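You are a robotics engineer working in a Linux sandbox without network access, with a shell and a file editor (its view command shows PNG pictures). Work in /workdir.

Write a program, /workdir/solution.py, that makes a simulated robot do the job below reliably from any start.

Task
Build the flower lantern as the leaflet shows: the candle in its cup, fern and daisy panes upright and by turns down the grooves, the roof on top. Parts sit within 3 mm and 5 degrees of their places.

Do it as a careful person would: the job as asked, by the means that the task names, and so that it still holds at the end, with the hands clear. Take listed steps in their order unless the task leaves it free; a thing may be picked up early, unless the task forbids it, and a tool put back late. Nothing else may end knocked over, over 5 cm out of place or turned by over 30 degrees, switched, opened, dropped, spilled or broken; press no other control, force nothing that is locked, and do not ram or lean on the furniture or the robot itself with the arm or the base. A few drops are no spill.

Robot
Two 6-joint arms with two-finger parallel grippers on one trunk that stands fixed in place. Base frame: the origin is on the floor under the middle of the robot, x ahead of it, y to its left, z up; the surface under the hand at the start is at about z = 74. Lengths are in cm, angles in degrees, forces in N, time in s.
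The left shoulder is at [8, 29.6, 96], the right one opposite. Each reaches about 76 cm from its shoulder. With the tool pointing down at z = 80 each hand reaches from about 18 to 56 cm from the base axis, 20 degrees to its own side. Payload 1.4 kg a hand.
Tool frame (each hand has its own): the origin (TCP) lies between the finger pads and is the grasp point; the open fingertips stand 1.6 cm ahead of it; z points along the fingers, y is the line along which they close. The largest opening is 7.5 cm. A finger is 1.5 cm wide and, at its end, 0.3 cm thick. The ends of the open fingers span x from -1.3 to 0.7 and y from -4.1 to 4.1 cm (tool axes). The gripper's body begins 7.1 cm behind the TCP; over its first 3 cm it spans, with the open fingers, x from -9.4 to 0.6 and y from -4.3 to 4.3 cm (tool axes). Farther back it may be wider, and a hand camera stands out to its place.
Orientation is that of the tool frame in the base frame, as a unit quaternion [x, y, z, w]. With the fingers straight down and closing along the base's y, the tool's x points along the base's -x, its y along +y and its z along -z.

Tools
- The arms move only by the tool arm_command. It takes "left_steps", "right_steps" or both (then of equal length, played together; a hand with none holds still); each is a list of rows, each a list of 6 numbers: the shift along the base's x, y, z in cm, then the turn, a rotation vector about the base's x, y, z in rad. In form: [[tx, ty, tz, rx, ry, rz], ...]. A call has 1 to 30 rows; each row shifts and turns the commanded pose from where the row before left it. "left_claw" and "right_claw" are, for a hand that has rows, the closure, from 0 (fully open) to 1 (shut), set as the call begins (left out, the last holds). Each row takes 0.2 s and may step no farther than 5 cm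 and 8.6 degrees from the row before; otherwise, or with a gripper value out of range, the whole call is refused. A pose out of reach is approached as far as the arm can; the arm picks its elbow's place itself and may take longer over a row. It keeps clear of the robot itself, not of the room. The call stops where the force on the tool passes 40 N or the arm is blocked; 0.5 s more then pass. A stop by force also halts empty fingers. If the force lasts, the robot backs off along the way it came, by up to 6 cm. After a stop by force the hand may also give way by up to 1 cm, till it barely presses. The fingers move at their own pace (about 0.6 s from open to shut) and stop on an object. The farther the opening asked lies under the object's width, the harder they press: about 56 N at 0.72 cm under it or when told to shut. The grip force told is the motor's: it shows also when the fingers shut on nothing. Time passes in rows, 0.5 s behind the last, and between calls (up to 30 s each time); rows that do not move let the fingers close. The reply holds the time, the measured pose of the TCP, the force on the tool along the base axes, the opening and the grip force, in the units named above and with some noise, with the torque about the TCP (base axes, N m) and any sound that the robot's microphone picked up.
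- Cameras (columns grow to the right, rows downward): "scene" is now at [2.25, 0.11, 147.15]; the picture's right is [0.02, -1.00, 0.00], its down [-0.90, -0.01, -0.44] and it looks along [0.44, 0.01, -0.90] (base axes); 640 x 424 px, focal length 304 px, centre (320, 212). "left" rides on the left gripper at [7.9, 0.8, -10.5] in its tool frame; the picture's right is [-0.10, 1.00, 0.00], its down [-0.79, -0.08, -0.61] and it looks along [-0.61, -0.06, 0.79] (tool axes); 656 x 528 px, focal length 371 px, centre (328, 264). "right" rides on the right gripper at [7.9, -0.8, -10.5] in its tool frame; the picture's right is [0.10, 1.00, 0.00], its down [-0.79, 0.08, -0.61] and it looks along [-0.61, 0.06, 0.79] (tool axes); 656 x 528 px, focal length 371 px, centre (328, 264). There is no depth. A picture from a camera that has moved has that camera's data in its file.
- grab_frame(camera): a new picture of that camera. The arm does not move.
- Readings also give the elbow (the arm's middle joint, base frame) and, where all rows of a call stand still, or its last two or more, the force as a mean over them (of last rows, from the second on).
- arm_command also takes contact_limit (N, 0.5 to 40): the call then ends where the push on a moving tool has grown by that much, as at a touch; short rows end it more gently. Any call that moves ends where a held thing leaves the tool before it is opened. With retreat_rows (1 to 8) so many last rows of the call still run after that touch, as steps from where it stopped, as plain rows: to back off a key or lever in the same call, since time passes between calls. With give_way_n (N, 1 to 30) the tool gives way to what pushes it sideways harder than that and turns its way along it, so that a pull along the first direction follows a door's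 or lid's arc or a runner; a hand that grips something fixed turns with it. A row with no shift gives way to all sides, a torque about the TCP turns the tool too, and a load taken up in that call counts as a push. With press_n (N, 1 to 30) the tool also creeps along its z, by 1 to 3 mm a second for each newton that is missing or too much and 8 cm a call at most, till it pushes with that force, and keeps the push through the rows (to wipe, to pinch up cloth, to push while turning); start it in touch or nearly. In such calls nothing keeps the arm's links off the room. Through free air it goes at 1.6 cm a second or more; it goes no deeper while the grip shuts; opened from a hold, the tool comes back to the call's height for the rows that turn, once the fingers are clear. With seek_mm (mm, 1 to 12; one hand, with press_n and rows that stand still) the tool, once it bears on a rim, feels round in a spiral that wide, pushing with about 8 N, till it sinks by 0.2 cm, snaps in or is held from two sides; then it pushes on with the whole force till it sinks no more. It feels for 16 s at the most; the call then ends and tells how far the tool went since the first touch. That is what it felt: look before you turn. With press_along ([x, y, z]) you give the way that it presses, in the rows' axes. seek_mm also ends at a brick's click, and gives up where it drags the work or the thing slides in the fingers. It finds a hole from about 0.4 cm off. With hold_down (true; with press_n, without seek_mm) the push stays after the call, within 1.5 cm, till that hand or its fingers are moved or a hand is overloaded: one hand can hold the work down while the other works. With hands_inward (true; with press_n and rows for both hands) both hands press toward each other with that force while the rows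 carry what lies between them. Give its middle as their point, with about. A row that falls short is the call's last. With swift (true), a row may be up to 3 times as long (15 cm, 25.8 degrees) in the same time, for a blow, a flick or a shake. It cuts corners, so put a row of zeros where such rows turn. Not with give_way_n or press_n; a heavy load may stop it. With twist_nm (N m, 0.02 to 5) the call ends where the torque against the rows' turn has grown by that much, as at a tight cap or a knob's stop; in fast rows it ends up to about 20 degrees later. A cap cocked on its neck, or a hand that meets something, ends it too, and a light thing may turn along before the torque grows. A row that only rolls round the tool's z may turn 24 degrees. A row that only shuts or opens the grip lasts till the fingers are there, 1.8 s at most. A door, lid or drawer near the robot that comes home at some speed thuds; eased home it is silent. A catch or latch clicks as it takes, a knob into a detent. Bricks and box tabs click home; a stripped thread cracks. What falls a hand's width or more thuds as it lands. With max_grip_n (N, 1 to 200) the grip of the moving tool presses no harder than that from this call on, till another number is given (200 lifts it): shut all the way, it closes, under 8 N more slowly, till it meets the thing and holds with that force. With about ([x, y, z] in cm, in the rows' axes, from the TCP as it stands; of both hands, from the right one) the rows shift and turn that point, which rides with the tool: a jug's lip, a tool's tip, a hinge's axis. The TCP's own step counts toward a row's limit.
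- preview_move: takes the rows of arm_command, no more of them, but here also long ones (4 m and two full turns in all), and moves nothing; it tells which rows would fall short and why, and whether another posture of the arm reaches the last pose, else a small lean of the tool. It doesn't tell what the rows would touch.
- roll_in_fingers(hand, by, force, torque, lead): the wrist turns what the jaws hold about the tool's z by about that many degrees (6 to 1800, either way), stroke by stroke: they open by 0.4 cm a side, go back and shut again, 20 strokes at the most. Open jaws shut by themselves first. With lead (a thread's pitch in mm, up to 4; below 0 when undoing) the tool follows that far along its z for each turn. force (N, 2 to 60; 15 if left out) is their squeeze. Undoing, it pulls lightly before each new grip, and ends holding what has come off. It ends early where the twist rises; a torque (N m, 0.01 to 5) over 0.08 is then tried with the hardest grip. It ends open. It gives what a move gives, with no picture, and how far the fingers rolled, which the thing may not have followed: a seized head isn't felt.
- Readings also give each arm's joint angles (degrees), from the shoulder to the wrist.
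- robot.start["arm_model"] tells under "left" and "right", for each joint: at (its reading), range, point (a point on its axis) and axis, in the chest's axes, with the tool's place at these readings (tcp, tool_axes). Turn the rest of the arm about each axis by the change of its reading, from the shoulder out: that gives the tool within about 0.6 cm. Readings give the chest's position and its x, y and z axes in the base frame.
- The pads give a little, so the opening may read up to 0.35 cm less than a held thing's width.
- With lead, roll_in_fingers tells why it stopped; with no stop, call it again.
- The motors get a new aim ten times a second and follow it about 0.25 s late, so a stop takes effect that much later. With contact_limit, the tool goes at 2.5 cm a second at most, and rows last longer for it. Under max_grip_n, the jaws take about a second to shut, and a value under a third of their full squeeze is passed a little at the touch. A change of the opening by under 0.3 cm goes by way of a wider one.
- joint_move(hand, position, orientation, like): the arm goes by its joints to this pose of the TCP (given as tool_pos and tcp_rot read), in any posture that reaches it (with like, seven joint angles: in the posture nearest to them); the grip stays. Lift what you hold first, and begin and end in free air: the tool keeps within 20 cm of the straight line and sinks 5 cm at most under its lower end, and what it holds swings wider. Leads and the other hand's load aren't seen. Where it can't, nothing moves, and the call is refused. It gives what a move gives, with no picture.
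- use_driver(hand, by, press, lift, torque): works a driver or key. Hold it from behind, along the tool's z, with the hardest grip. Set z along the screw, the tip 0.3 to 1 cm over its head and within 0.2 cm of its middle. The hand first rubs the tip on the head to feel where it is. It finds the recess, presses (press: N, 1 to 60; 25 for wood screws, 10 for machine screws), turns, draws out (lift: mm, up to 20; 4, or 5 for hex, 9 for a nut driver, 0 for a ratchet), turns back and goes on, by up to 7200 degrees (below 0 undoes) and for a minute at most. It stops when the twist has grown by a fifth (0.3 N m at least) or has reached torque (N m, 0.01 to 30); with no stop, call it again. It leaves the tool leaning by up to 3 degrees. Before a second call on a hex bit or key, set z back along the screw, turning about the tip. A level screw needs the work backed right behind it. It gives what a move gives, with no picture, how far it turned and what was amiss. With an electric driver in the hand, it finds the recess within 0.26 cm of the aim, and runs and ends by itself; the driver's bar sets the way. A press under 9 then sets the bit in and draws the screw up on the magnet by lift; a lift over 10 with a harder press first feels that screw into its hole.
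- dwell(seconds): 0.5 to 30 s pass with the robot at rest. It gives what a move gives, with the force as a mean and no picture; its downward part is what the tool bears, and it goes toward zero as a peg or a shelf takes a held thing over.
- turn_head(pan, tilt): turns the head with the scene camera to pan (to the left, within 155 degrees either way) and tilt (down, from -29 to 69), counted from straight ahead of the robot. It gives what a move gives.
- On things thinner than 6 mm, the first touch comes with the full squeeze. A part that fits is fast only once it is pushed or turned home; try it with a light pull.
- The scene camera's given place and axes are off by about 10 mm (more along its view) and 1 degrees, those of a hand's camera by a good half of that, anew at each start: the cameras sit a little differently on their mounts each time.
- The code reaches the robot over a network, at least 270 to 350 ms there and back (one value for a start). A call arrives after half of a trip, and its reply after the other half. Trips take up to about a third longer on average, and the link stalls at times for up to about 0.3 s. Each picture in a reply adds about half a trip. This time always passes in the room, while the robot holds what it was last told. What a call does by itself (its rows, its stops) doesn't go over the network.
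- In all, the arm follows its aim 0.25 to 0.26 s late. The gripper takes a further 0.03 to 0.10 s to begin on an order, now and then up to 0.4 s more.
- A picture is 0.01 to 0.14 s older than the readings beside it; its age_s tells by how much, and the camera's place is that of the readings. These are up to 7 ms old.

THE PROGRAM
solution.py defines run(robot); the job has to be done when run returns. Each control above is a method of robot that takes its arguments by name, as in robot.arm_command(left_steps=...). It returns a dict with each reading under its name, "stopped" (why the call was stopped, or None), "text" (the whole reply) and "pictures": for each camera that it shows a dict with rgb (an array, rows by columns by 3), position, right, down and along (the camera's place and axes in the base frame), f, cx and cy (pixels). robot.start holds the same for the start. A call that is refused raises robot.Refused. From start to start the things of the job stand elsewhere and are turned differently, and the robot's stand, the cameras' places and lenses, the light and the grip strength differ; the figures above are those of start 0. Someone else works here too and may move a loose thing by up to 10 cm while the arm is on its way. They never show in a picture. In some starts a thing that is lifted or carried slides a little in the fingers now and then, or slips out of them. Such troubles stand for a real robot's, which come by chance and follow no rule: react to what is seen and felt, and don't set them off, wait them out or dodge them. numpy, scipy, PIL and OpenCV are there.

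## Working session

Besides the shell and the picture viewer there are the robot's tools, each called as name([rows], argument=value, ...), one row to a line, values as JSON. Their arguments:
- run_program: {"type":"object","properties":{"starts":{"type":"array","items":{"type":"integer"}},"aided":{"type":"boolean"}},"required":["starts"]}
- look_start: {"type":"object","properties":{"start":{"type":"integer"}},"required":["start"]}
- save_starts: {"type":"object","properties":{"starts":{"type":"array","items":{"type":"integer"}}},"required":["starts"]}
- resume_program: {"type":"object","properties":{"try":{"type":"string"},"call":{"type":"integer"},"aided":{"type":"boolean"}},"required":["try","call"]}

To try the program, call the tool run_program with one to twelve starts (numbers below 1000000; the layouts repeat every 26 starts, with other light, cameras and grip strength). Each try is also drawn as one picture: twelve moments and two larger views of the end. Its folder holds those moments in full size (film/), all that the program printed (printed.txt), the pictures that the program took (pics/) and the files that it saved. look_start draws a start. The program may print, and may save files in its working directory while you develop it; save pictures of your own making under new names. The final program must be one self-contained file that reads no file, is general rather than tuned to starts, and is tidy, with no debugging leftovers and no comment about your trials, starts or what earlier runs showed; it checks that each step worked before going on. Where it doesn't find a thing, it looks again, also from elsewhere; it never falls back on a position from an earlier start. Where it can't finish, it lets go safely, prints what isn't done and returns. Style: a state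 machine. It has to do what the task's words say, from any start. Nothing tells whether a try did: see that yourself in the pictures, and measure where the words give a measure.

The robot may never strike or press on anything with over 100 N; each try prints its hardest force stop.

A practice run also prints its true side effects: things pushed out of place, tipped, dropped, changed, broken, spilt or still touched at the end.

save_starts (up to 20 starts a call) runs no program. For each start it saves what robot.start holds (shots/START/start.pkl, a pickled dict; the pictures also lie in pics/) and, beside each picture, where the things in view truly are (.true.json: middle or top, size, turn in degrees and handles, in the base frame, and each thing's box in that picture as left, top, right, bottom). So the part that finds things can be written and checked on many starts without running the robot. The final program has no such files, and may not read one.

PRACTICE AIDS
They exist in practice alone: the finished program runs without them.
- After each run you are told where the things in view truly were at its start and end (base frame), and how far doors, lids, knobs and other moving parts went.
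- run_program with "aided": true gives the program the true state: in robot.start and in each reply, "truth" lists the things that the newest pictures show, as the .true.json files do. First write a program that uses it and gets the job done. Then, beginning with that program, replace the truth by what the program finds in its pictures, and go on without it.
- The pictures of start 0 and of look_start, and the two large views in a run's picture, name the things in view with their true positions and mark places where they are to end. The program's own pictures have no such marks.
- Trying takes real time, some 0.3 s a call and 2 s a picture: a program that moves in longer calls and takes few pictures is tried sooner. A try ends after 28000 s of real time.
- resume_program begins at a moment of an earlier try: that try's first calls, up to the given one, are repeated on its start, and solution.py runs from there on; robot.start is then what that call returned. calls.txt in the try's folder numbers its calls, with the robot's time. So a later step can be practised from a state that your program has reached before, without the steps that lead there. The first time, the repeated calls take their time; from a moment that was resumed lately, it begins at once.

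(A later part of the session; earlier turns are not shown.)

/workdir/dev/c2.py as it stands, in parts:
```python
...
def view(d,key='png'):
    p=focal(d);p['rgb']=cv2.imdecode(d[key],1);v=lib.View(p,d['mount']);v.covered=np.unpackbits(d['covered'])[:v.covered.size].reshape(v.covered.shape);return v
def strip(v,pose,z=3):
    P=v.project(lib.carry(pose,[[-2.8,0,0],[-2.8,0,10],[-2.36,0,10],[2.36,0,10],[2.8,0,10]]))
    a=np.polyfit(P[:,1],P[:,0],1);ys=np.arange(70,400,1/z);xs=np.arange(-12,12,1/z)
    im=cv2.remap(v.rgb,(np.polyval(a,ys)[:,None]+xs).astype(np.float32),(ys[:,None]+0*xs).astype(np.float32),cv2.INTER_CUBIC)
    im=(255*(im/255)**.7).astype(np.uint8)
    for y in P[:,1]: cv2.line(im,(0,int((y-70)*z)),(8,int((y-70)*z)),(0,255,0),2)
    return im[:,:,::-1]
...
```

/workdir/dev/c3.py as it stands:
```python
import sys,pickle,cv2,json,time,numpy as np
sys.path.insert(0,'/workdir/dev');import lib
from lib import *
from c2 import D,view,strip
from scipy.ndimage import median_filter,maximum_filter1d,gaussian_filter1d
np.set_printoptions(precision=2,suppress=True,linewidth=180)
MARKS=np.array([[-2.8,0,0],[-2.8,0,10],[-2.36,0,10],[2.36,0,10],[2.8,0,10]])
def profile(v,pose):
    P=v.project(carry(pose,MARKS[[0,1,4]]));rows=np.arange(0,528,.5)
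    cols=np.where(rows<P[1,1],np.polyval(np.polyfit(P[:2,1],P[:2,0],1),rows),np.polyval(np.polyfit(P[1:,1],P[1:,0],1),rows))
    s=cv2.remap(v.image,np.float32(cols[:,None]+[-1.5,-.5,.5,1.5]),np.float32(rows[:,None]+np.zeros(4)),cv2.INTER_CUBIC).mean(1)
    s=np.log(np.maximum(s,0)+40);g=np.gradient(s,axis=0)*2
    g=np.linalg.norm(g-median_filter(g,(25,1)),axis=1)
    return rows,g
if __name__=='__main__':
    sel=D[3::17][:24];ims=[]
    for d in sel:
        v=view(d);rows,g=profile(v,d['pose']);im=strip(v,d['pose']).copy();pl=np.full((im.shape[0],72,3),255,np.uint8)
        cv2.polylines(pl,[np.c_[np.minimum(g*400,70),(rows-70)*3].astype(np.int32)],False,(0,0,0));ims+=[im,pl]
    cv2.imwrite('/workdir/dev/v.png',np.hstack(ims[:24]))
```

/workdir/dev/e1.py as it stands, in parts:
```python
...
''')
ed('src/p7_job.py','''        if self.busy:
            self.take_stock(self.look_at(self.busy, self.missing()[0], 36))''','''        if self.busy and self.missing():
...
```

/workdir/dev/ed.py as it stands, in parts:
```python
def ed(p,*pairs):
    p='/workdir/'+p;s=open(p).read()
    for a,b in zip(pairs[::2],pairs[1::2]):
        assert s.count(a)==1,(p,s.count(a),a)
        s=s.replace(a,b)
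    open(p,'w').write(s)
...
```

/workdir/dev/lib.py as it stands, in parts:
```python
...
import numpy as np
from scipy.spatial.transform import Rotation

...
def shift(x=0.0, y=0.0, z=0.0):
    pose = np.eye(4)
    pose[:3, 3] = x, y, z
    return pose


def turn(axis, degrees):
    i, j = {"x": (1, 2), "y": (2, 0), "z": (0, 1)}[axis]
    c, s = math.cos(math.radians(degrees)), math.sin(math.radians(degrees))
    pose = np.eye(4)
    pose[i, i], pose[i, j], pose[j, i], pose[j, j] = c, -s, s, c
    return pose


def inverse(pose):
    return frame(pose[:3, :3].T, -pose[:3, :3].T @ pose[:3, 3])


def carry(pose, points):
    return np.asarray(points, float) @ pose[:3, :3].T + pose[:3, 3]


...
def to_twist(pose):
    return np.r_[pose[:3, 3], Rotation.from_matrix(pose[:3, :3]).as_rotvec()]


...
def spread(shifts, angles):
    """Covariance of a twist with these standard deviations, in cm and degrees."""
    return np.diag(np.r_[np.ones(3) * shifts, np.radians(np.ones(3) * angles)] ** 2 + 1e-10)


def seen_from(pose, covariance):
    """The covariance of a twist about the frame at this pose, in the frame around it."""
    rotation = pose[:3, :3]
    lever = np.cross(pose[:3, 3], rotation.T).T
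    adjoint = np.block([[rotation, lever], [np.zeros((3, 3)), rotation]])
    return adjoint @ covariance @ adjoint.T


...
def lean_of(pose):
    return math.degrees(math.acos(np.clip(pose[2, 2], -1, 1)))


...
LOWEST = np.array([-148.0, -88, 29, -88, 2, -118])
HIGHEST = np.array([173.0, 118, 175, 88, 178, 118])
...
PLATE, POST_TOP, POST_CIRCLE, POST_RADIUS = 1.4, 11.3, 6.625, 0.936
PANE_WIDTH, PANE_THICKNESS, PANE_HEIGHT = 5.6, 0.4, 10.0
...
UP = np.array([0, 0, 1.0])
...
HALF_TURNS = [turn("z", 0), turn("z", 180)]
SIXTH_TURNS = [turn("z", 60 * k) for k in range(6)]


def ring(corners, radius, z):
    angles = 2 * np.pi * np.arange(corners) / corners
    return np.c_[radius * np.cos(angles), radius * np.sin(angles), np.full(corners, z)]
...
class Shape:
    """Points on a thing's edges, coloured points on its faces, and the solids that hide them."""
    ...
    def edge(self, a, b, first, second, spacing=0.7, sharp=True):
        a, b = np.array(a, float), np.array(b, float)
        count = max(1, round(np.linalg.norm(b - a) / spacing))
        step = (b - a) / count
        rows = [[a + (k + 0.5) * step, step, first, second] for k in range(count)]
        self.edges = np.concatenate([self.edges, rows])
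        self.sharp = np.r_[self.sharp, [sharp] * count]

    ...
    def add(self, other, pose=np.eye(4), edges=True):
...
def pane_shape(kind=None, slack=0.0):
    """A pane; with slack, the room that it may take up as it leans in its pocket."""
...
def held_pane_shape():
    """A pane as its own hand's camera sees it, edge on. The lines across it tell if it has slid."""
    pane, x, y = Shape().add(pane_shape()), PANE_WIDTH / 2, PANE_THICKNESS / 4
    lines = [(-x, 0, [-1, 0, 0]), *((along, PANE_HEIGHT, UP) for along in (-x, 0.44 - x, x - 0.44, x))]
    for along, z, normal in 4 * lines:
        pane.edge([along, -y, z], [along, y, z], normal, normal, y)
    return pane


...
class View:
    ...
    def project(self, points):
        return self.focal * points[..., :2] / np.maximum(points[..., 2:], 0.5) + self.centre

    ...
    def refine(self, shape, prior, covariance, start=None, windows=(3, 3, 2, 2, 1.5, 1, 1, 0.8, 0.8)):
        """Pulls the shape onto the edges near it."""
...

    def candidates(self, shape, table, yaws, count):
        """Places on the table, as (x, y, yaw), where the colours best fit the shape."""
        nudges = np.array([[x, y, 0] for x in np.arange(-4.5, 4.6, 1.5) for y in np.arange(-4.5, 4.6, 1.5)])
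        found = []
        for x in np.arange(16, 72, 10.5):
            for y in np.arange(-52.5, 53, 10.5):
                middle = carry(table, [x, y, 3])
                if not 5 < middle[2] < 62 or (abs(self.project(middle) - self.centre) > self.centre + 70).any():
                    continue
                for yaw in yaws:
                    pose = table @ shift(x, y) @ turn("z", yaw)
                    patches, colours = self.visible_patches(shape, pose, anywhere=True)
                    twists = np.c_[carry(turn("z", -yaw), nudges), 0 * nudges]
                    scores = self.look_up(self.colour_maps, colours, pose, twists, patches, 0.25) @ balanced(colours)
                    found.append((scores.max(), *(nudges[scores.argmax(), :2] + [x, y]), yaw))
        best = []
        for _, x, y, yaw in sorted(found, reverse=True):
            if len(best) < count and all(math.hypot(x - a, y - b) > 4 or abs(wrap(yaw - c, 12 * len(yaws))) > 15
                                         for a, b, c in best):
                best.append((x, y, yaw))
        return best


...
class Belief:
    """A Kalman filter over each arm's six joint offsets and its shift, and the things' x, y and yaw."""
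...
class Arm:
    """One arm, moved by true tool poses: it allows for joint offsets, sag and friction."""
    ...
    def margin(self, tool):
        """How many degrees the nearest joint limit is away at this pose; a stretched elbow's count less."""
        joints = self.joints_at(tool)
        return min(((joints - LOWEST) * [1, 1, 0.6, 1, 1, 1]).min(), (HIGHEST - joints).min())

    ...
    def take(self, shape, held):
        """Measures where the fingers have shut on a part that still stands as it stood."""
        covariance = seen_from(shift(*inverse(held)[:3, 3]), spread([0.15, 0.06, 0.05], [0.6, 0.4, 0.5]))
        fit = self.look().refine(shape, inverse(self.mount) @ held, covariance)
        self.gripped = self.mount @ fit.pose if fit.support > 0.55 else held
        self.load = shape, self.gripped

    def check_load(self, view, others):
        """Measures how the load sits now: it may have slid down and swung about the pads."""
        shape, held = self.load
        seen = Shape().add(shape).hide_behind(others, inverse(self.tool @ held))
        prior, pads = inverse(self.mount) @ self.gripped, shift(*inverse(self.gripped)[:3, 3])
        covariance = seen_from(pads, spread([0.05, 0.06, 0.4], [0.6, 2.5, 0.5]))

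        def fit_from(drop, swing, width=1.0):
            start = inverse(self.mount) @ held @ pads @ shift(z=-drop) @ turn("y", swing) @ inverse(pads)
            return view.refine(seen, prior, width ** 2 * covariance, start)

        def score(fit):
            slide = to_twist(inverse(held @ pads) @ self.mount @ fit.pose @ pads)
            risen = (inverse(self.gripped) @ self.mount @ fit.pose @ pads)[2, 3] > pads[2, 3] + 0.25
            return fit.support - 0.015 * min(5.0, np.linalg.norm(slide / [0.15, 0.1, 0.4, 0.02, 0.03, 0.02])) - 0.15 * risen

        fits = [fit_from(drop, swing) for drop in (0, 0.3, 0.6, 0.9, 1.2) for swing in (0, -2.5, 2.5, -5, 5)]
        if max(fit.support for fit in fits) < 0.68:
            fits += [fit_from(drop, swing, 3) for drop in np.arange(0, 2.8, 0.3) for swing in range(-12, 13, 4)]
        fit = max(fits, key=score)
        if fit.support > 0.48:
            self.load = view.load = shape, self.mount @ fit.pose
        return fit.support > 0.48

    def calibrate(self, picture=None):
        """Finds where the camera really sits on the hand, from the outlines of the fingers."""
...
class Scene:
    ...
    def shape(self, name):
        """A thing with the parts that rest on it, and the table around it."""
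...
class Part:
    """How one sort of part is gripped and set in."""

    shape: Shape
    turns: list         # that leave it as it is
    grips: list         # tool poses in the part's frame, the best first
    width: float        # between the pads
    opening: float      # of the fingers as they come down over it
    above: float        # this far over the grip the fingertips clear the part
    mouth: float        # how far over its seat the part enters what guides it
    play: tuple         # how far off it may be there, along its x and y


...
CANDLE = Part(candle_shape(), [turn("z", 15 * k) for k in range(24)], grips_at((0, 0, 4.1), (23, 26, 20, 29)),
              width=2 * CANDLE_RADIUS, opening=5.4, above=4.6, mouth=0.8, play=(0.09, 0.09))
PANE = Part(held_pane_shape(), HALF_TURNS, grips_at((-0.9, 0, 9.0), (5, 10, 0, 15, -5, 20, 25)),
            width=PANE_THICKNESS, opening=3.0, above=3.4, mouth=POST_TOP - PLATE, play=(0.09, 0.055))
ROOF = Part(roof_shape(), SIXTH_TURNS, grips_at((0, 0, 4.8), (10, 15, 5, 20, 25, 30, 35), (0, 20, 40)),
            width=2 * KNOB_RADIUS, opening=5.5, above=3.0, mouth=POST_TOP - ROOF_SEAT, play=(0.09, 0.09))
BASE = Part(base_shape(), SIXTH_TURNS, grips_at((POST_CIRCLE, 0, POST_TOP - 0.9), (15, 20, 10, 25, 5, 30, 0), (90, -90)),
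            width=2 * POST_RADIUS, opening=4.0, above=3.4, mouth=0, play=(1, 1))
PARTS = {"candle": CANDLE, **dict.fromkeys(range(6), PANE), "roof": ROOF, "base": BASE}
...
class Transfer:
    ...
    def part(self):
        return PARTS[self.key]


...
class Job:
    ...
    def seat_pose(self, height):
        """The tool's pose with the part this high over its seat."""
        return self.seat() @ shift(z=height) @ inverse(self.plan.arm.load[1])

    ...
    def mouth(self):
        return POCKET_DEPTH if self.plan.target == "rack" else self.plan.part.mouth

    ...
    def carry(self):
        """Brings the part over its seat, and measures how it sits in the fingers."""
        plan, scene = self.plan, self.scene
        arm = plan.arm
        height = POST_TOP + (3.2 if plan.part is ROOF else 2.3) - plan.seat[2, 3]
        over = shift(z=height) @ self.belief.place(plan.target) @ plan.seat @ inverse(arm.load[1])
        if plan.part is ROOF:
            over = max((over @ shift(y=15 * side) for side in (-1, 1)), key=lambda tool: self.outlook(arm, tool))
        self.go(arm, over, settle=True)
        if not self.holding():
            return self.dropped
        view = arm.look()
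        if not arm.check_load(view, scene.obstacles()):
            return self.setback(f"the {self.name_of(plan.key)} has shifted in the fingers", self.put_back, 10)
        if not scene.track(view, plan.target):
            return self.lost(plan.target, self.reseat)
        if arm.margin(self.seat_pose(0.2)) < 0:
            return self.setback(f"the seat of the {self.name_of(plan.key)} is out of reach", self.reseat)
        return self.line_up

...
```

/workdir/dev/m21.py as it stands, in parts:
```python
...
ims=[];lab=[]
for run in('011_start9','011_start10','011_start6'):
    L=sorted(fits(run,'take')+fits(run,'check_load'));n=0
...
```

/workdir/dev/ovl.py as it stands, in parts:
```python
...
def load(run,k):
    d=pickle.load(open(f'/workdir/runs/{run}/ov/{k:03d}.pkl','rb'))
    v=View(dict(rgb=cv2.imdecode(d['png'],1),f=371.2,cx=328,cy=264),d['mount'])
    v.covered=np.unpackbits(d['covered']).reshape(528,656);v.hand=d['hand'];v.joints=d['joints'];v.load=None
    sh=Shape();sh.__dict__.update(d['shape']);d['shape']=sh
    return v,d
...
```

View /workdir/dev/v.png

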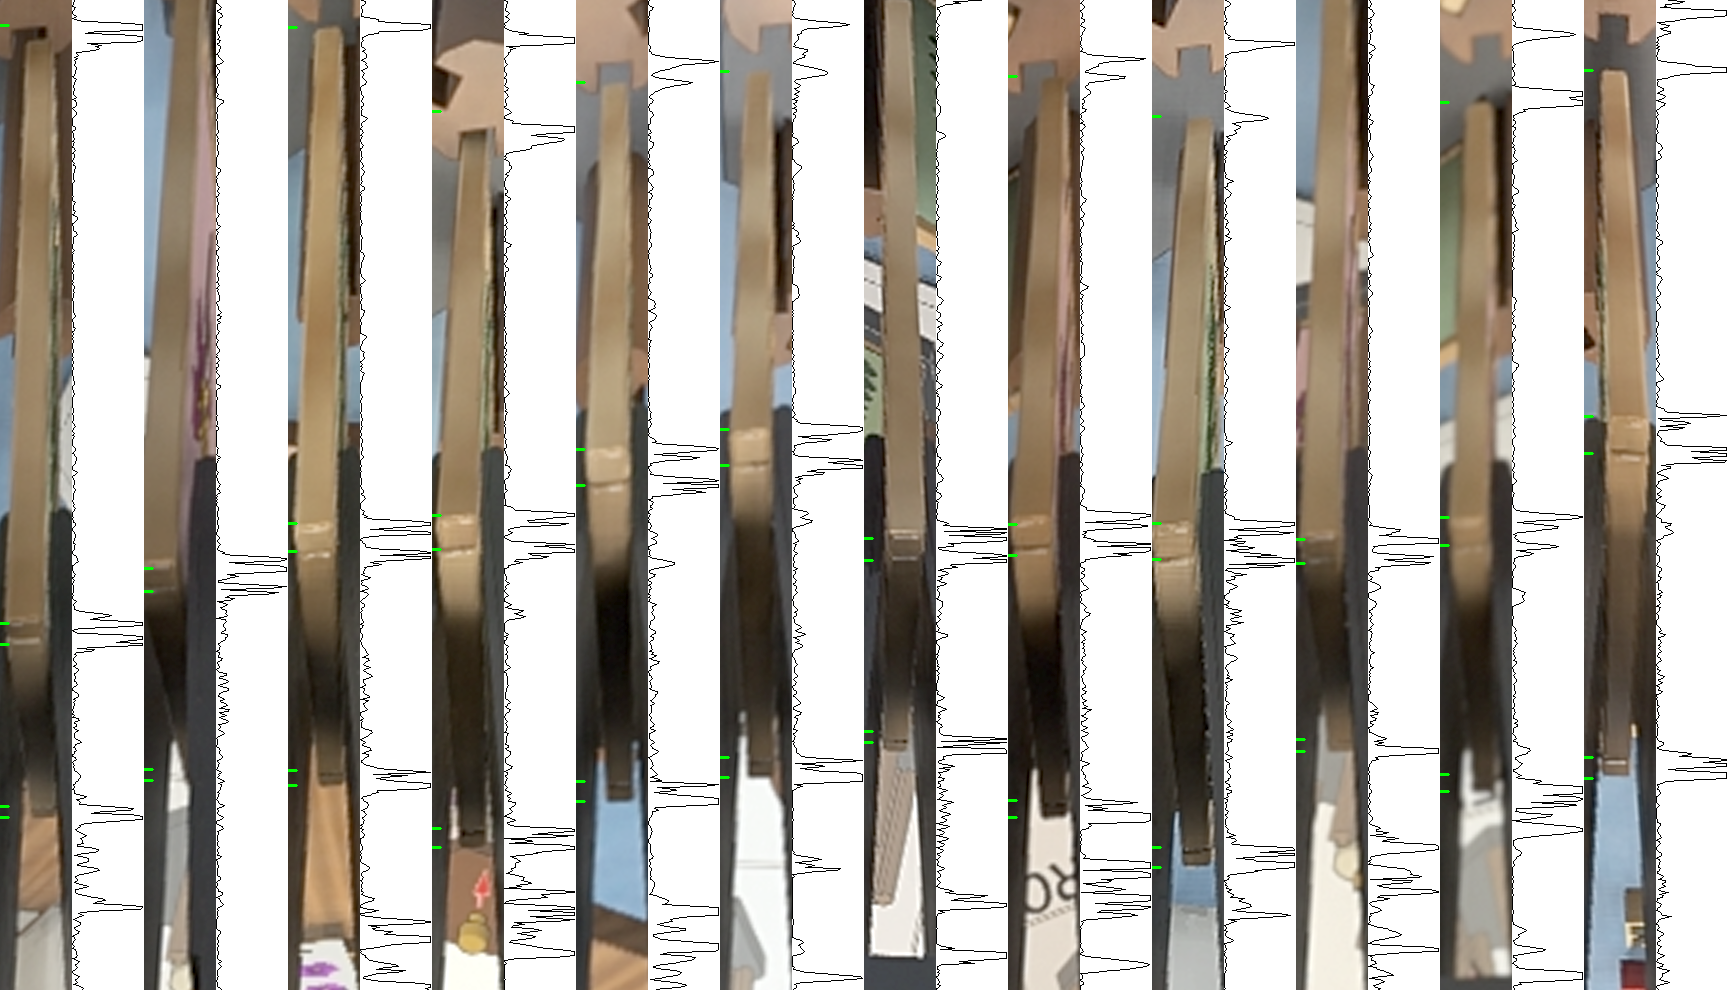

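```bash
cd /workdir/dev && cat > c4.py <<'E'
import sys,pickle,cv2,json,time,numpy as np
from c3 import *
X,Z,S=np.meshgrid(np.arange(-12,13)/10,np.arange(-2.6,.5,.04),np.radians(np.arange(-25,25.1,.25)),indexing='ij',sparse=True)
def scan(v,gripped,held,pads,lam=.35,px=.06,blur=2.0,half=.05,W=(1,1,.7,.4,1),mg=7,pw=1.0,ref=None):
    rows,g=profile(v,held)
    e=g**2/(g**2+half**2);ev=np.log(.15+gaussian_filter1d(e,blur));C=np.cumsum(np.maximum(e-.35,0))
    A=gripped@pads;R=[]
    for mx,_,mz in carry(inverse(pads),MARKS):
        a,b=X+mx*np.cos(S)+mz*np.sin(S),Z-mx*np.sin(S)+mz*np.cos(S)
        R.append(np.clip(2*(v.focal*(A[1,0]*a+A[1,2]*b+A[1,3])/(A[2,0]*a+A[2,2]*b+A[2,3])+v.centre[1])+.5,mg,len(rows)-1-mg).astype(int))
    sc=sum(w*ev[r] for w,r in zip(W,R))-lam*(C[R[1]-mg]-C[R[0]+mg]+C[R[3]-mg]-C[R[2]+mg])
    sc=sc-pw*.3*(np.log1p((X/px)**2)+.5*np.log1p((Z/.15)**2)+.5*np.log1p((S/.02)**2)+3*(Z>.25))
    i,j,k=np.unravel_index(sc.argmax(),sc.shape)
    return A@shift(X[i,0,0],0,Z[0,j,0])@turn('y',np.degrees(S[0,0,k]))@inverse(pads),sc.max(),(X[i,0,0],Z[0,j,0],np.degrees(S[0,0,k]))
def new(v,mount,gripped,held,**k):
    pads=shift(*inverse(gripped)[:3,3]);prior=inverse(mount)@gripped
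    p,s,t=scan(v,prior,held,pads,**k)
    fit=v.refine(PANE.shape,p,seen_from(pads,spread([0.05,0.06,0.2],[0.6,1,0.5])),windows=(2,1.5,1,1,.8,.8))
    return fit,p,s,t
def err(d,pose): return np.r_[carry(inverse(pose),d['centre'])-[0,0,5],lean_of(inverse(d['world'])@pose)-d['tilt']]
if __name__=='__main__':
    k=eval(f'dict({sys.argv[1]})') if sys.argv[1:] else {}
    E=[];t0=time.time()
    for d in D:
        if d['id']<'020': continue
        v=view(d);fit,p,s,t=new(v,d['mount'],d['gripped'],d['prior'],**k)
        e=np.array([err(d,q) for q in (d['pose'],p,fit.pose)]);E.append(e)
        if abs(e[1:,:3]).max()>.3 or abs(e[1:,3]).max()>2 or fit.support<.6 or abs(t[0])>.15: print(d['id'],e[0],e[2],f'{fit.support:.2f} {s:.2f}',np.array(t))
    E=np.array(E);print(len(E),time.time()-t0);print(np.median(E,0));print(E.std(0));print(np.median(abs(E-np.median(E,0)),0)*1.48)
E
OMP_NUM_THREADS=1 python3 c4.py
```

```text
020_start23/87 [ 0.02 -0.02 -0.02 -0.37] [ 0.02 -0.02 -0.02 -0.37] 0.58 -1.99 [ 0.   -0.08  0.25]
021_start22/75 [ 0.31  0.04 -0.72  0.53] [ 0.17  0.04 -0.2   0.66] 0.60 -1.76 [ 0.    0.12 -0.5 ]
026_start71/48 [-0.    0.01 -0.03  0.22] [-0.92  0.11  1.02  4.27] 0.60 -3.45 [ 1.1  -1.76  5.5 ]
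030_start138/78 [ 0.04 -0.02 -0.01  0.42] [ 0.18 -0.04 -0.32  1.12] 0.66 -0.78 [ 0.    0.08 -1.5 ]
031_start167/60 [-0.09  0.08 -0.03  0.58] [-0.09  0.08 -0.03  0.58] 0.60 -0.56 [0. 0. 0.]
271 31.791463613510132
[[ 0.01 -0.01 -0.05  0.16]
 [ 0.03 -0.02 -0.08  0.12]
 [ 0.01 -0.01 -0.05  0.14]]
[[0.08 0.05 0.13 0.5 ]
 [0.1  0.06 0.1  0.51]
 [0.09 0.05 0.09 0.5 ]]
[[0.07 0.06 0.05 0.45]
 [0.08 0.06 0.07 0.52]
 [0.07 0.06 0.05 0.49]]
```

```bash
cd /workdir/dev && cat > c5.py <<'E'
import sys
from c4 import *
ims=[]
def panel(v,pose,held):
    rows,g=profile(v,held);im=strip(v,pose).copy();pl=np.full((im.shape[0],72,3),255,np.uint8)
    cv2.polylines(pl,[np.c_[np.minimum(g*400,70),(rows-70)*3].astype(np.int32)],False,(0,0,0));return [im,pl]
for d in D:
    if d['id'] in ('026_start71/48','030_start138/78','021_start22/75'):
        v=view(d);fit,p,s,t=new(v,d['mount'],d['gripped'],d['prior']);ims+=[strip(v,d['pose'])]+panel(v,fit.pose,d['prior'])
class R: start=pickle.load(open('/workdir/shots/5203/start.pkl','rb'))
def pic(n):
    d=json.load(open(f'/workdir/runs/033_start5203/pics/{n:03d}_left.json'));d['rgb']=cv2.imread(f'/workdir/runs/033_start5203/pics/{n:03d}_left.png')[:,:,::-1];return d
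arm=Arm(R,'left',Belief());arm.calibrate(R.start['pictures']['left']);arm.opening=.25
look=arm.look;arm.look=lambda:look(pic(188));arm.take(PANE.shape,inverse(PANE.grips[0]))
held=inverse(arm.mount)@arm.gripped
for n in (192,205,207,219,236,242,252,268,284):
    v=look(pic(n));fit,p,s,t=new(v,arm.mount,arm.gripped,held);print(n,round(fit.support,2),round(s,2),np.array(t))
    if n in(192,205,207,219,242): ims+=panel(v,fit.pose,held)
    held=fit.pose
cv2.imwrite('/workdir/dev/v.png',np.hstack(ims))
E
OMP_NUM_THREADS=1 python3 c5.py
```

```text
192 0.84 -2.71 [ 0.   -2.   -0.75]
205 0.85 -5.15 [  0.2   -1.96 -16.  ]
207 0.76 -4.74 [  0.1   -1.84 -15.25]
219 0.82 -4.33 [  0.1   -1.84 -15.5 ]
236 0.81 -4.49 [  0.1   -1.84 -15.5 ]
242 0.81 -4.35 [  0.1   -1.84 -15.5 ]
252 0.83 -5.24 [  0.1   -1.84 -15.5 ]
268 0.83 -4.15 [  0.1   -1.84 -15.5 ]
284 0.79 -4.49 [  0.1   -1.84 -16.  ]
```

View /workdir/dev/v.png

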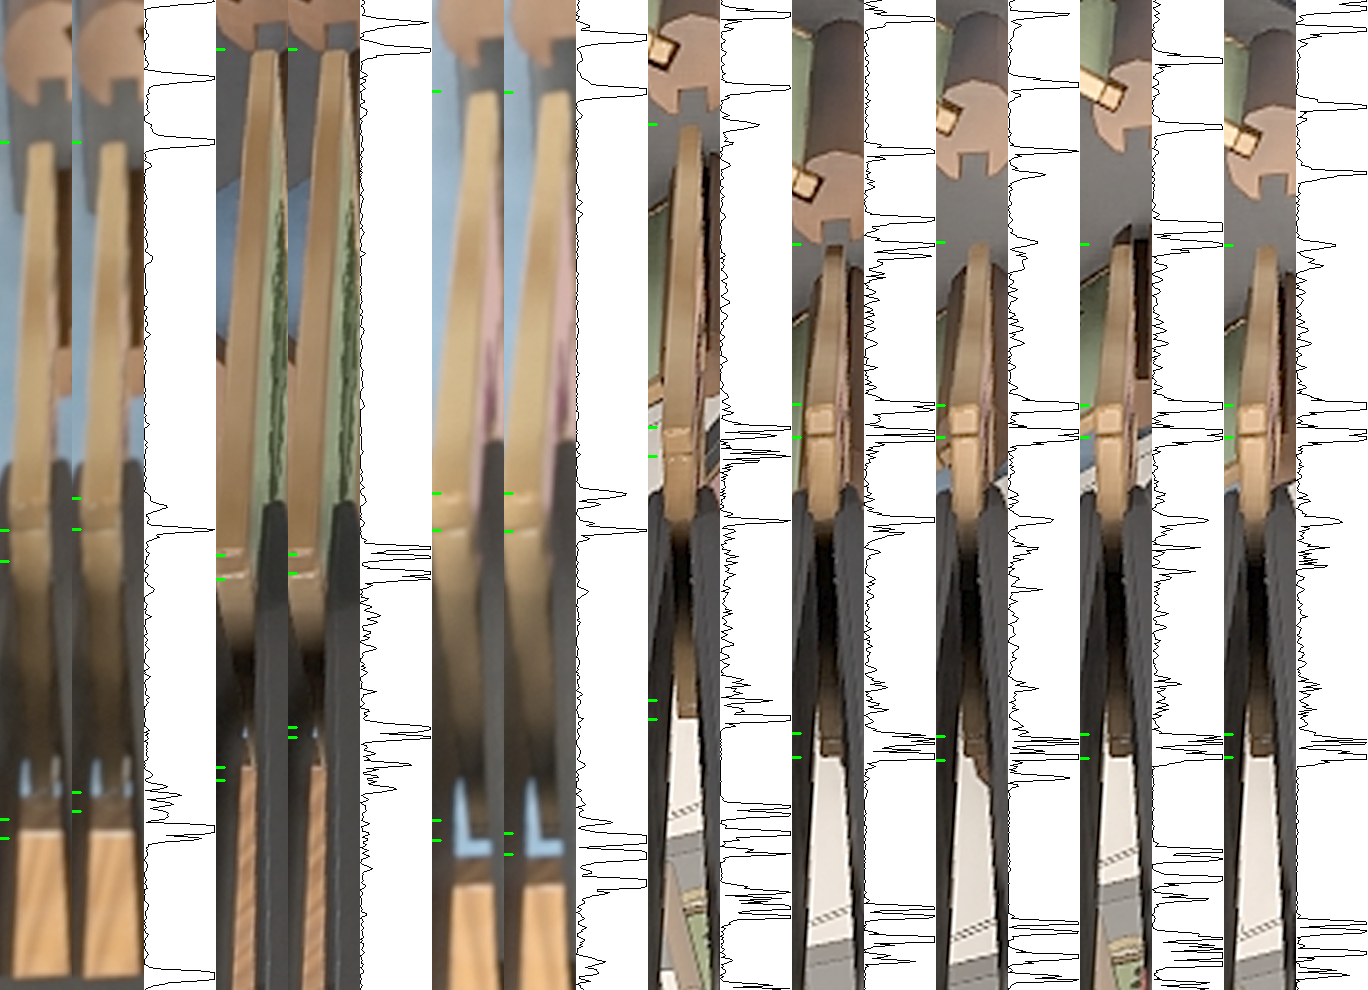

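```bash
cd /workdir/dev && cat > c6.py <<'E'
from c4 import *
class R: start=pickle.load(open('/workdir/shots/5203/start.pkl','rb'))
def pic(n):
    d=json.load(open(f'/workdir/runs/033_start5203/pics/{n:03d}_left.json'));d['rgb']=cv2.imread(f'/workdir/runs/033_start5203/pics/{n:03d}_left.png')[:,:,::-1];return d
arm=Arm(R,'left',Belief())
for n in (192,198,207,209,221,226,238,242,258): print(n,arm.look(pic(n)).joints)
print('limits',LOWEST,HIGHEST)
E
OMP_NUM_THREADS=1 python3 c6.py; grep -n -A14 "\[93\] check_load" ../runs/025_start49/log.txt | cut -c1-150; grep -B6 "\[93\] check_load" ../runs/025_start49/log.txt | cut -c1-150
cat > c7.py <<'E'
from c3 import *
import itertools
X,Z,S=np.meshgrid(np.arange(-4,5)/10,np.arange(-2.6,.5,.04),np.radians(np.arange(-25,25.1,.25)),indexing='ij',sparse=True)
def err(d,pose): return np.r_[carry(inverse(pose),d['centre'])-[0,0,5],lean_of(inverse(d['world'])@pose)-d['tilt']]
base=dict(lam=.35,px=.06,blur=2.0,half=.05,W=(1,1,.7,.4,1),mg=7,pw=.3,cap=99,floor=.15,th=.35)
V=[{}]+[{k:x} for k,xs in dict(lam=(0,.12,.2),px=(.03,.12),blur=(1.2,3),half=(.035,.08),W=((1,1,1,1,1),(1,1,1,0,1),(1,1,.5,0,.7)),mg=(5,9),pw=(.15,.5,.8),cap=(1,2),floor=(.07,.3),th=(0.2,.5)).items() for x in xs]
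if sys.argv[1:]: base.update(eval(f'dict({sys.argv[1]})'))
res=[[] for _ in V];ids=[]
for d in D:
    if d['id']<'011_start6' and d['id'][:10]!='011_start1': continue
    v=view(d);rows,g=profile(v,d['prior']);pads=shift(*inverse(d['gripped'])[:3,3]);A=inverse(d['mount'])@d['gripped']@pads;R=[];ids.append(d['id'])
    for mx,_,mz in carry(inverse(pads),MARKS):
        a,b=X+mx*np.cos(S)+mz*np.sin(S),Z-mx*np.sin(S)+mz*np.cos(S)
        R.append(np.clip(2*(v.focal*(A[1,0]*a+A[1,2]*b+A[1,3])/(A[2,0]*a+A[2,2]*b+A[2,3])+v.centre[1])+.5,10,len(rows)-11).astype(int))
    for o,var in zip(res,V):
        k={**base,**var};mg=k['mg']
        e=g**2/(g**2+k['half']**2);ev=np.log(k['floor']+gaussian_filter1d(e,k['blur']));C=np.cumsum(np.maximum(e-k['th'],0))*k['lam']
        sc=sum(w*ev[r] for w,r in zip(k['W'],R))-np.minimum(C[R[1]-mg]-C[R[0]+mg],k['cap'])-np.minimum(C[R[3]-mg]-C[R[2]+mg],k['cap'])
        sc=sc-k['pw']*(np.log1p((X/k['px'])**2)+.5*np.log1p((Z/.15)**2)+.5*np.log1p((S/.02)**2)+3*(Z>.25))
        i,j,l=np.unravel_index(sc.argmax(),sc.shape)
        o.append(np.r_[err(d,A@shift(X[i,0,0],0,Z[0,j,0])@turn('y',np.degrees(S[0,0,l]))@inverse(pads)),Z[0,j,0]])
for o,var in zip(res,V):
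    o=np.array(o);e=o[:,:4]-np.median(o[:,:4],0);bad=(abs(e[:,:3]).max(1)>.3)|(abs(e[:,3])>2)
    print(var,e.std(0).round(3).tolist(),bad.sum(),[ids[i][4:].replace('start','') for i in np.nonzero(bad)[0]][:6])
print([(i,z.round(2)) for i,z in zip(ids,np.array(res[0])[:,4]) if z<-.85])
E
time OMP_NUM_THREADS=1 python3 c7.py
```

```text
192 [26.43 26.15 74.1  70.66 90.31 -1.96]
198 [26.38 24.66 78.02 67.1  90.22 -1.93]
207 [26.39 39.68 56.32 84.81 90.68 -1.05]
209 [26.29 39.74 56.08 84.81 90.28 -1.25]
221 [26.55 38.19 57.41 85.66 91.07 -1.16]
226 [26.75 37.81 57.33 85.57 91.06 -1.08]
238 [26.76 37.65 57.53 85.39 91.16 -1.5 ]
242 [27.01 37.15 58.76 84.62 91.16 -1.14]
258 [26.61 37.25 57.77 84.97 90.93 -1.18]
limits [-148.  -88.   29.  -88.    2. -118.] [173. 118. 175.  88. 178. 118.]
304:  [93] check_load l  s0.73 t0.00 n135 -4.7 0.1 -12.0 0.1 2.8 -0.1
305-  [94] track l base s0.79 t0.84 n343 -1.8 -1.0 0.4 -0.3 0.4 -0.2
306-LINE_UP call 222 t738 real1710
307-   off line_up -5.6 -0.4 109.5 -0.3 3.5 0.0 F [-3.  2. -2.] w 0.27
308-    TRUE daisy pane [37.7, -3.3, 89.7] y-98.0 t1
309-    move True True [ 0.6  1.8 -3.3  0.7 -0.1  0.1] sag [ 0.6 -2.5  4.7 -0.8 -0.5 -0.1]
310-  [95] track l base s0.80 t0.84 n320 -0.7 -1.1 0.6 -0.3 0.4 0.1
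311-    TRUE daisy pane [37.7, -3.7, 90.3] y-98.0 t3
312-    move True True [ 0.5 -0.5  2.6 -0.6 -0.1 -0.2] sag [ 0.1 -2.1  2.4 -0.2 -0.4  0. ]
313-  [96] track l base s0.81 t0.81 n298 -0.2 -0.5 0.1 -0.2 0.3 0.1
314-ENTER call 226 t750 real1731
315-    move True True [-1.2 -1.7  5.  -0.8 -0.3  0.2] sag [ 1.2 -0.7 -2.   0.4 -0.2 -0.1]
316-    move True True [-0.  -1.2  4.9 -0.6 -0.5  0. ] sag [ 1.2  0.3 -6.2  0.9  0.2 -0.1]
317-    TRUE daisy pane [37.9, -3.8, 90.2] y-98.0 t3
318-    move True True [ 0.6 -1.2  4.8 -0.5 -0.4 -0.1] sag [  0.7   1.3 -10.3   1.4   0.6  -0. ]
  [91] track l rack s0.83 t0.84 n277 0.4 -1.8 0.0 -0.0 0.0 -0.1
  [92] take l  s0.69 t0.00 n129 -0.3 -0.1 -0.2 -0.2 -0.2 -0.2
LIFT call 219 t728 real1693
    TRUE daisy pane [31.5, 14.5, 80.0] y-44.0 t0
CARRY call 220 t732 real1697
    TRUE daisy pane [37.7, -3.3, 90.3] y-98.0 t1
  [93] check_load l  s0.73 t0.00 n135 -4.7 0.1 -12.0 0.1 2.8 -0.1
{} [0.101, 0.056, 0.096, 0.476] 5 ['1/43', '10/92', '9/100', '9/104', '9/116']
{'lam': 0} [0.099, 0.056, 0.097, 0.498] 8 ['1/43', '10/38', '10/46', '9/100', '9/104', '9/106']
{'lam': 0.12} [0.102, 0.056, 0.096, 0.478] 7 ['1/43', '10/92', '9/100', '9/104', '9/108', '9/114']
{'lam': 0.2} [0.102, 0.056, 0.096, 0.479] 6 ['1/43', '10/92', '9/100', '9/104', '9/114', '9/116']
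{'px': 0.03} [0.105, 0.056, 0.103, 0.493] 9 ['1/43', '10/92', '9/100', '9/102', '9/104', '9/106']
{'px': 0.12} [0.09, 0.056, 0.08, 0.45] 4 ['1/43', '10/46', '10/92', '9/116']
{'blur': 1.2} [0.096, 0.056, 0.094, 0.468] 8 ['1/43', '10/46', '9/100', '9/104', '9/106', '9/108']
{'blur': 3} [0.104, 0.056, 0.101, 0.472] 7 ['1/43', '9/100', '9/104', '9/106', '9/108', '9/114']
{'half': 0.035} [0.105, 0.056, 0.098, 0.485] 8 ['1/43', '10/92', '6/85', '9/100', '9/104', '9/108']
{'half': 0.08} [0.098, 0.056, 0.093, 0.482] 5 ['1/43', '9/100', '9/104', '9/116', '49/97']
{'W': (1, 1, 1, 1, 1)} [0.092, 0.056, 0.085, 0.454] 3 ['1/43', '10/92', '9/116']
{'W': (1, 1, 1, 0, 1)} [0.101, 0.056, 0.097, 0.466] 7 ['1/43', '10/92', '9/100', '9/104', '9/108', '9/114']
{'W': (1, 1, 0.5, 0, 0.7)} [0.102, 0.056, 0.105, 0.483] 7 ['1/43', '10/92', '9/100', '9/104', '9/108', '9/114']
{'mg': 5} [0.102, 0.056, 0.099, 0.485] 9 ['1/43', '10/92', '6/85', '9/100', '9/104', '9/106']
{'mg': 9} [0.101, 0.056, 0.096, 0.468] 5 ['1/43', '10/46', '9/100', '9/104', '9/116']
{'pw': 0.15} [0.091, 0.056, 0.084, 0.514] 6 ['1/43', '10/46', '10/92', '6/85', '9/116', '71/48']
{'pw': 0.5} [0.102, 0.056, 0.101, 0.475] 8 ['10/92', '9/100', '9/102', '9/104', '9/106', '9/108']
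{'pw': 0.8} [0.103, 0.056, 0.102, 0.483] 10 ['1/43', '10/92', '9/100', '9/102', '9/104', '9/106']
{'cap': 1} [0.12, 0.056, 0.123, 1.364] 6 ['1/43', '10/92', '9/100', '9/104', '9/116', '13/83']
{'cap': 2} [0.101, 0.056, 0.096, 0.476] 5 ['1/43', '10/92', '9/100', '9/104', '9/116']
{'floor': 0.07} [0.101, 0.056, 0.094, 0.47] 6 ['1/43', '10/46', '10/92', '9/100', '9/104', '9/116']
{'floor': 0.3} [0.102, 0.056, 0.097, 0.471] 7 ['1/43', '10/92', '9/100', '9/104', '9/106', '9/108']
{'th': 0.2} [0.102, 0.056, 0.094, 0.477] 7 ['1/43', '10/92', '9/100', '9/104', '9/108', '9/114']
{'th': 0.5} [0.102, 0.056, 0.096, 0.478] 6 ['1/43', '10/92', '9/100', '9/104', '9/114', '9/116']
[('025_start49/93', np.float64(-2.36)), ('025_start49/97', np.float64(-2.32)), ('025_start49/101', np.float64(-2.32)), ('025_start49/106', np.float64(-2.32))]
real	1m38.044s
user	1m30.214s
sys	0m0.952s
```

```bash
cd /workdir && cp -r src dev/src_v1 && python3 - <<'E'
import sys;sys.path.insert(0,'dev')
from ed import ed
ed('src/p1_geometry.py','from scipy.spatial.transform import Rotation','from scipy.ndimage import gaussian_filter1d, median_filter\nfrom scipy.spatial.transform import Rotation')
ed('src/p2_shapes.py','''SIXTH_TURNS = [turn("z", 60 * k) for k in range(6)]
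''','''SIXTH_TURNS = [turn("z", 60 * k) for k in range(6)]

# The lines across a pane's rim, as seen edge on: its foot, then the corners and joints of its top.
PANE_MARKS = np.array([[-2.8, 0, 0], *([x, 0, PANE_HEIGHT] for x in (-2.8, -2.36, 2.36, 2.8))])
''')
ed('src/p2_shapes.py','''    pane, x, y = Shape().add(pane_shape()), PANE_WIDTH / 2, PANE_THICKNESS / 4
    lines = [(-x, 0, [-1, 0, 0]), *((along, PANE_HEIGHT, UP) for along in (-x, 0.44 - x, x - 0.44, x))]
    for along, z, normal in 4 * lines:
        pane.edge([along, -y, z], [along, y, z], normal, normal, y)
''','''    pane, y = Shape().add(pane_shape()), PANE_THICKNESS / 4
    for x, _, z in np.tile(PANE_MARKS, (4, 1)):
        normal = UP if z else [-1, 0, 0]
        pane.edge([x, -y, z], [x, y, z], normal, normal, y)
''')
ed('src/p3_vision.py','''    def candidates(self, shape, table, yaws, count):''','''    def rim_profile(self, pane):
        """How sharply the colour changes, from 0 to 1, at each half row along the rim of a pane seen edge on."""
        rows = np.arange(0, self.size[1], 0.5)
        foot, corner, end = self.project(carry(pane, PANE_MARKS[[0, 1, 4]])) - self.project(carry(pane, PANE_MARKS[1]))
        corner = self.project(carry(pane, PANE_MARKS[1]))
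        columns = corner[0] + (rows - corner[1]) * np.where(rows < corner[1], foot[0] / foot[1], end[0] / end[1])
        line = np.stack(np.broadcast_arrays(columns[:, None] + [-1.5, -0.5, 0.5, 1.5], rows[:, None]), -1)
        strip = cv2.remap(self.image, line.astype(np.float32), None, cv2.INTER_CUBIC).mean(1)
        slope = 2 * np.gradient(np.log(strip.clip(0) + 40), axis=0)
        change = ((slope - median_filter(slope, (25, 1))) ** 2).sum(1)
        return change / (change + 0.05 ** 2)

    def scan_pane(self, last, gripped, pads):
        """The pose, slid and swung about the pads, that puts a held pane's marks on sharp lines, with none between."""
        profile = self.rim_profile(last)
        sharp, passed = np.log(0.15 + gaussian_filter1d(profile, 2)), np.cumsum((profile - 0.35).clip(0))
        axes = np.arange(-4, 5) / 10, np.arange(-2.6, 0.5, 0.04), np.arange(-25, 25.1, 0.25)
        x, z, swing = np.meshgrid(*axes, indexing="ij", sparse=True)
        cos, sin, rows = np.cos(np.radians(swing)), np.sin(np.radians(swing)), []
        for along, _, up in carry(inverse(pads), PANE_MARKS):
            marks = np.stack(np.broadcast_arrays(x + along * cos + up * sin, 0, z - along * sin + up * cos), -1)
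            rows.append((2 * self.project(carry(gripped @ pads, marks))[..., 1] + 0.5).clip(8, len(profile) - 9).astype(int))
        between = sum(passed[rows[k + 1] - 7] - passed[rows[k] + 7] for k in (0, 2))
        unlikely = np.log1p((x / 0.12) ** 2) + np.log1p((z / 0.15) ** 2) / 2 + np.log1p(swing ** 2) / 2 + 3 * (z > 0.25)
        scores = sum(sharp[row] for row in rows) - 0.25 * between - 0.3 * unlikely
        x, z, swing = (axis[k] for axis, k in zip(axes, np.unravel_index(scores.argmax(), scores.shape)))
        return gripped @ pads @ shift(x, 0, z) @ turn("y", swing) @ inverse(pads)

    def candidates(self, shape, table, yaws, count):''')
ed('src/p3_vision.py','''        foot, corner, end = self.project(carry(pane, PANE_MARKS[[0, 1, 4]])) - self.project(carry(pane, PANE_MARKS[1]))
        corner = self.project(carry(pane, PANE_MARKS[1]))
        columns = corner[0] + (rows - corner[1]) * np.where(rows < corner[1], foot[0] / foot[1], end[0] / end[1])
''','''        foot, corner, end = self.project(carry(pane, PANE_MARKS[[0, 1, 4]]))
        side, top = (np.divide(*point - corner) for point in (foot, end))
        columns = corner[0] + (rows - corner[1]) * np.where(rows < corner[1], side, top)
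''')
ed('src/p4_arm.py','''        fits = [fit_from(drop, swing) for drop in (0, 0.3, 0.6, 0.9, 1.2) for swing in (0, -2.5, 2.5, -5, 5)]
        if max(fit.support for fit in fits) < 0.68:
            fits += [fit_from(drop, swing, 3) for drop in np.arange(0, 2.8, 0.3) for swing in range(-12, 13, 4)]
''','''        if shape is held_pane_shape():
            scanned = view.scan_pane(inverse(self.mount) @ held, prior, pads)
            fits = [view.refine(seen, scanned, covariance, windows=(2, 1.5, 1, 1, 0.8, 0.8))]
        else:
            fits = [fit_from(drop, swing) for drop in (0, 0.3, 0.6, 0.9, 1.2) for swing in (0, -2.5, 2.5, -5, 5)]
            if max(fit.support for fit in fits) < 0.68:
                fits += [fit_from(drop, swing, 3) for drop in np.arange(0, 2.8, 0.3) for swing in range(-12, 13, 4)]
''')
ed('src/p6_plan.py','''    mouth: float        # how far''','''    hover: float        # this far over the posts it is held to be measured, with room for a slide
    mouth: float        # how far''')
ed('src/p6_plan.py','above=4.6, mouth','above=4.6, hover=2.3, mouth')
ed('src/p6_plan.py','above=3.4, mouth=POST_TOP - PLATE','above=3.4, hover=2.9, mouth=POST_TOP - PLATE')
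ed('src/p6_plan.py','above=3.0, mouth','above=3.0, hover=3.2, mouth')
ed('src/p6_plan.py','above=3.4, mouth=0','above=3.4, hover=0, mouth=0')
ed('src/p7_job.py','POST_TOP + (3.2 if plan.part is ROOF else 2.3) - plan.seat','POST_TOP + plan.part.hover - plan.seat')
ed('src/p7_job.py','if arm.margin(self.seat_pose(0.2)) < 0:','if min(arm.margin(self.seat_pose(height)) for height in (0.2, self.mouth())) < 0:')
E
bash dev/mk.sh; cat > dev/c8.py <<'E'
from c3 import *
def err(d,pose): return np.r_[carry(inverse(pose),d['centre'])-[0,0,5],lean_of(inverse(d['world'])@pose)-d['tilt']]
class A:
    tool=np.eye(4)
E=[];t0=time.time()
for d in D:
    if d['id']<'012': continue
    a=A();a.mount=d['mount'];a.gripped=d['gripped'];a.load=PANE.shape,d['mount']@d['prior']
    ok=Arm.check_load(a,view(d),Shape());e=np.array([err(d,d['pose']),err(d,inverse(a.mount)@a.load[1])]);E.append(e)
    if not ok or abs(e[1,:3]).max()>.3 or abs(e[1,3])>2: print(d['id'],ok,e[0],e[1])
E=np.array(E);print(len(E),time.time()-t0);print(np.median(E,0));print(E.std(0))
class R: start=pickle.load(open('/workdir/shots/5203/start.pkl','rb'))
def pic(n):
    d=json.load(open(f'/workdir/runs/033_start5203/pics/{n:03d}_left.json'));d['rgb']=cv2.imread(f'/workdir/runs/033_start5203/pics/{n:03d}_left.png')[:,:,::-1];return d
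arm=Arm(R,'left',Belief());arm.calibrate(R.start['pictures']['left']);arm.opening=.25
look=arm.look;arm.look=lambda:look(pic(188));arm.take(PANE.shape,inverse(PANE.grips[0]));pads=shift(*inverse(arm.gripped)[:3,3])
for n in (192,205,207,219,242):
    print(n,arm.check_load(look(pic(n)),Shape()),to_twist(inverse(arm.gripped@pads)@arm.load[1]@pads)*[10,10,10,57.3,57.3,57.3])
E
cd dev && OMP_NUM_THREADS=1 python3 c8.py; awk '{ if (length($0)>125) print FILENAME": "FNR": "length($0) }' lib.py
```

```text
021_start18/64 True [ 0.26  0.   -0.33  1.14] [ 0.3   0.   -0.38  1.28]
021_start22/66 True [ 0.01 -0.09 -0.01  0.22] [ 0.24 -0.1  -0.4   0.85]
024_start25/94 True [ 0.18 -0.02 -0.31  0.27] [ 0.23 -0.02 -0.34  0.8 ]
024_start31/82 True [-0.03  0.03 -0.07  0.16] [ 0.16  0.   -0.45  0.7 ]
025_start57/71 True [-0.08  0.06 -0.08 -0.29] [ 0.07  0.05 -0.33 -0.62]
271 53.02259659767151
[[ 0.01 -0.01 -0.05  0.16]
 [ 0.01 -0.01 -0.05  0.12]]
[[0.08 0.05 0.13 0.5 ]
 [0.07 0.05 0.08 0.45]]
192 True [  0.16  -0.01 -20.01   0.17  -0.83   0.2 ]
205 True [  2.19   0.01 -19.74   0.14 -15.45   0.05]
207 True [  1.62   0.09 -18.86   0.2  -15.31   0.12]
219 True [  2.21  -0.01 -19.64   0.23 -15.45  -0.15]
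242 True [  1.2    0.13 -18.07   0.06 -15.7   -0.01]
```

```bash
cd /workdir/dev && cat > c9.py <<'E'
from c3 import *
def err(d,pose): return np.r_[carry(inverse(pose),d['centre'])-[0,0,5],lean_of(inverse(d['world'])@pose)-d['tilt']]
axes = np.arange(-4, 5) / 10, np.arange(-2.6, 0.5, 0.04), np.arange(-25, 25.1, 0.25)
x, z, swing = np.meshgrid(*axes, indexing="ij", sparse=True)
V=[(px,W,pw,mode) for px in (.05,.12) for W in ((1,1,1,1,1),(1,1,1,.4,1)) for pw in (.3,.5) for mode in ('tight','grip')]
res=[[] for _ in V];ids=[]
for d in D:
    if d['id']<'012': continue
    v=view(d);ids.append(d['id']);pads=shift(*inverse(d['gripped'])[:3,3]);gripped=inverse(d['mount'])@d['gripped']
    profile=v.rim_profile(d['prior'])
    sharp, passed = np.log(0.15 + gaussian_filter1d(profile, 2)), np.cumsum((profile - 0.35).clip(0))
    cos, sin, rows = np.cos(np.radians(swing)), np.sin(np.radians(swing)), []
    for along, _, up in carry(inverse(pads), PANE_MARKS):
        marks = np.stack(np.broadcast_arrays(x + along * cos + up * sin, 0, z - along * sin + up * cos), -1)
        rows.append((2 * v.project(carry(gripped @ pads, marks))[..., 1] + 0.5).clip(8, len(profile) - 9).astype(int))
    between = sum(passed[rows[k + 1] - 7] - passed[rows[k] + 7] for k in (0, 2));S=[sharp[r] for r in rows];memo={}
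    for o,(px,W,pw,mode) in zip(res,V):
        un = np.log1p((x / px) ** 2) + np.log1p((z / 0.15) ** 2) / 2 + np.log1p(swing ** 2) / 2 + 3 * (z > 0.25)
        sc=sum(w*s for w,s in zip(W,S))-.25*between-pw*un
        k=np.unravel_index(sc.argmax(),sc.shape);a,b,c=(ax[i] for ax,i in zip(axes,k))
        if (k,mode) not in memo:
            p=gripped@pads@shift(a,0,b)@turn('y',c)@inverse(pads);w=(2,1.5,1,1,.8,.8)
            f=v.refine(PANE.shape,p,seen_from(pads,spread([0.05,0.06,0.15],[0.6,1,0.5])),windows=w) if mode=='tight' else v.refine(PANE.shape,gripped,seen_from(pads,spread([0.05,0.06,0.4],[0.6,2.5,0.5])),p,windows=w)
            memo[k,mode]=err(d,f.pose)
        o.append(memo[k,mode])
for o,var in zip(res,V):
    o=np.array(o);e=o-np.median(o,0);bad=(abs(e[:,:3]).max(1)>.25)|(abs(e[:,3])>2)
    print(var,e.std(0).round(3).tolist(),bad.sum(),[(ids[i][4:].replace('start',''),round(float(e[i,2]),2)) for i in np.nonzero(bad)[0]][:6])
E
OMP_NUM_THREADS=1 python3 c9.py
```

```text
(0.05, (1, 1, 1, 1, 1), 0.3, 'tight') [0.067, 0.051, 0.068, 0.451] 2 [('57/71', -0.29), ('138/78', -0.27)]
(0.05, (1, 1, 1, 1, 1), 0.3, 'grip') [0.067, 0.051, 0.068, 0.453] 2 [('57/71', -0.26), ('138/78', -0.27)]
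(0.05, (1, 1, 1, 1, 1), 0.5, 'tight') [0.068, 0.052, 0.067, 0.452] 1 [('138/78', -0.27)]
(0.05, (1, 1, 1, 1, 1), 0.5, 'grip') [0.068, 0.052, 0.067, 0.453] 1 [('138/78', -0.27)]
(0.05, (1, 1, 1, 0.4, 1), 0.3, 'tight') [0.065, 0.052, 0.065, 0.434] 1 [('138/78', -0.27)]
(0.05, (1, 1, 1, 0.4, 1), 0.3, 'grip') [0.066, 0.052, 0.065, 0.443] 1 [('138/78', -0.27)]
(0.05, (1, 1, 1, 0.4, 1), 0.5, 'tight') [0.066, 0.052, 0.064, 0.45] 0 []
(0.05, (1, 1, 1, 0.4, 1), 0.5, 'grip') [0.066, 0.051, 0.064, 0.45] 0 []
(0.12, (1, 1, 1, 1, 1), 0.3, 'tight') [0.072, 0.051, 0.076, 0.454] 6 [('18/64', -0.34), ('22/66', -0.35), ('25/94', -0.29), ('31/82', -0.4), ('57/71', -0.29), ('153/45', -0.21)]
(0.12, (1, 1, 1, 1, 1), 0.3, 'grip') [0.069, 0.051, 0.068, 0.452] 3 [('18/64', -0.28), ('25/94', -0.27), ('57/71', -0.26)]
(0.12, (1, 1, 1, 1, 1), 0.5, 'tight') [0.065, 0.051, 0.064, 0.44] 1 [('57/71', -0.29)]
(0.12, (1, 1, 1, 1, 1), 0.5, 'grip') [0.066, 0.051, 0.064, 0.448] 1 [('57/71', -0.26)]
(0.12, (1, 1, 1, 0.4, 1), 0.3, 'tight') [0.065, 0.051, 0.061, 0.433] 1 [('25/94', -0.29)]
(0.12, (1, 1, 1, 0.4, 1), 0.3, 'grip') [0.065, 0.051, 0.06, 0.443] 0 []
(0.12, (1, 1, 1, 0.4, 1), 0.5, 'tight') [0.064, 0.051, 0.06, 0.434] 0 []
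(0.12, (1, 1, 1, 0.4, 1), 0.5, 'grip') [0.065, 0.051, 0.06, 0.444] 0 []
```

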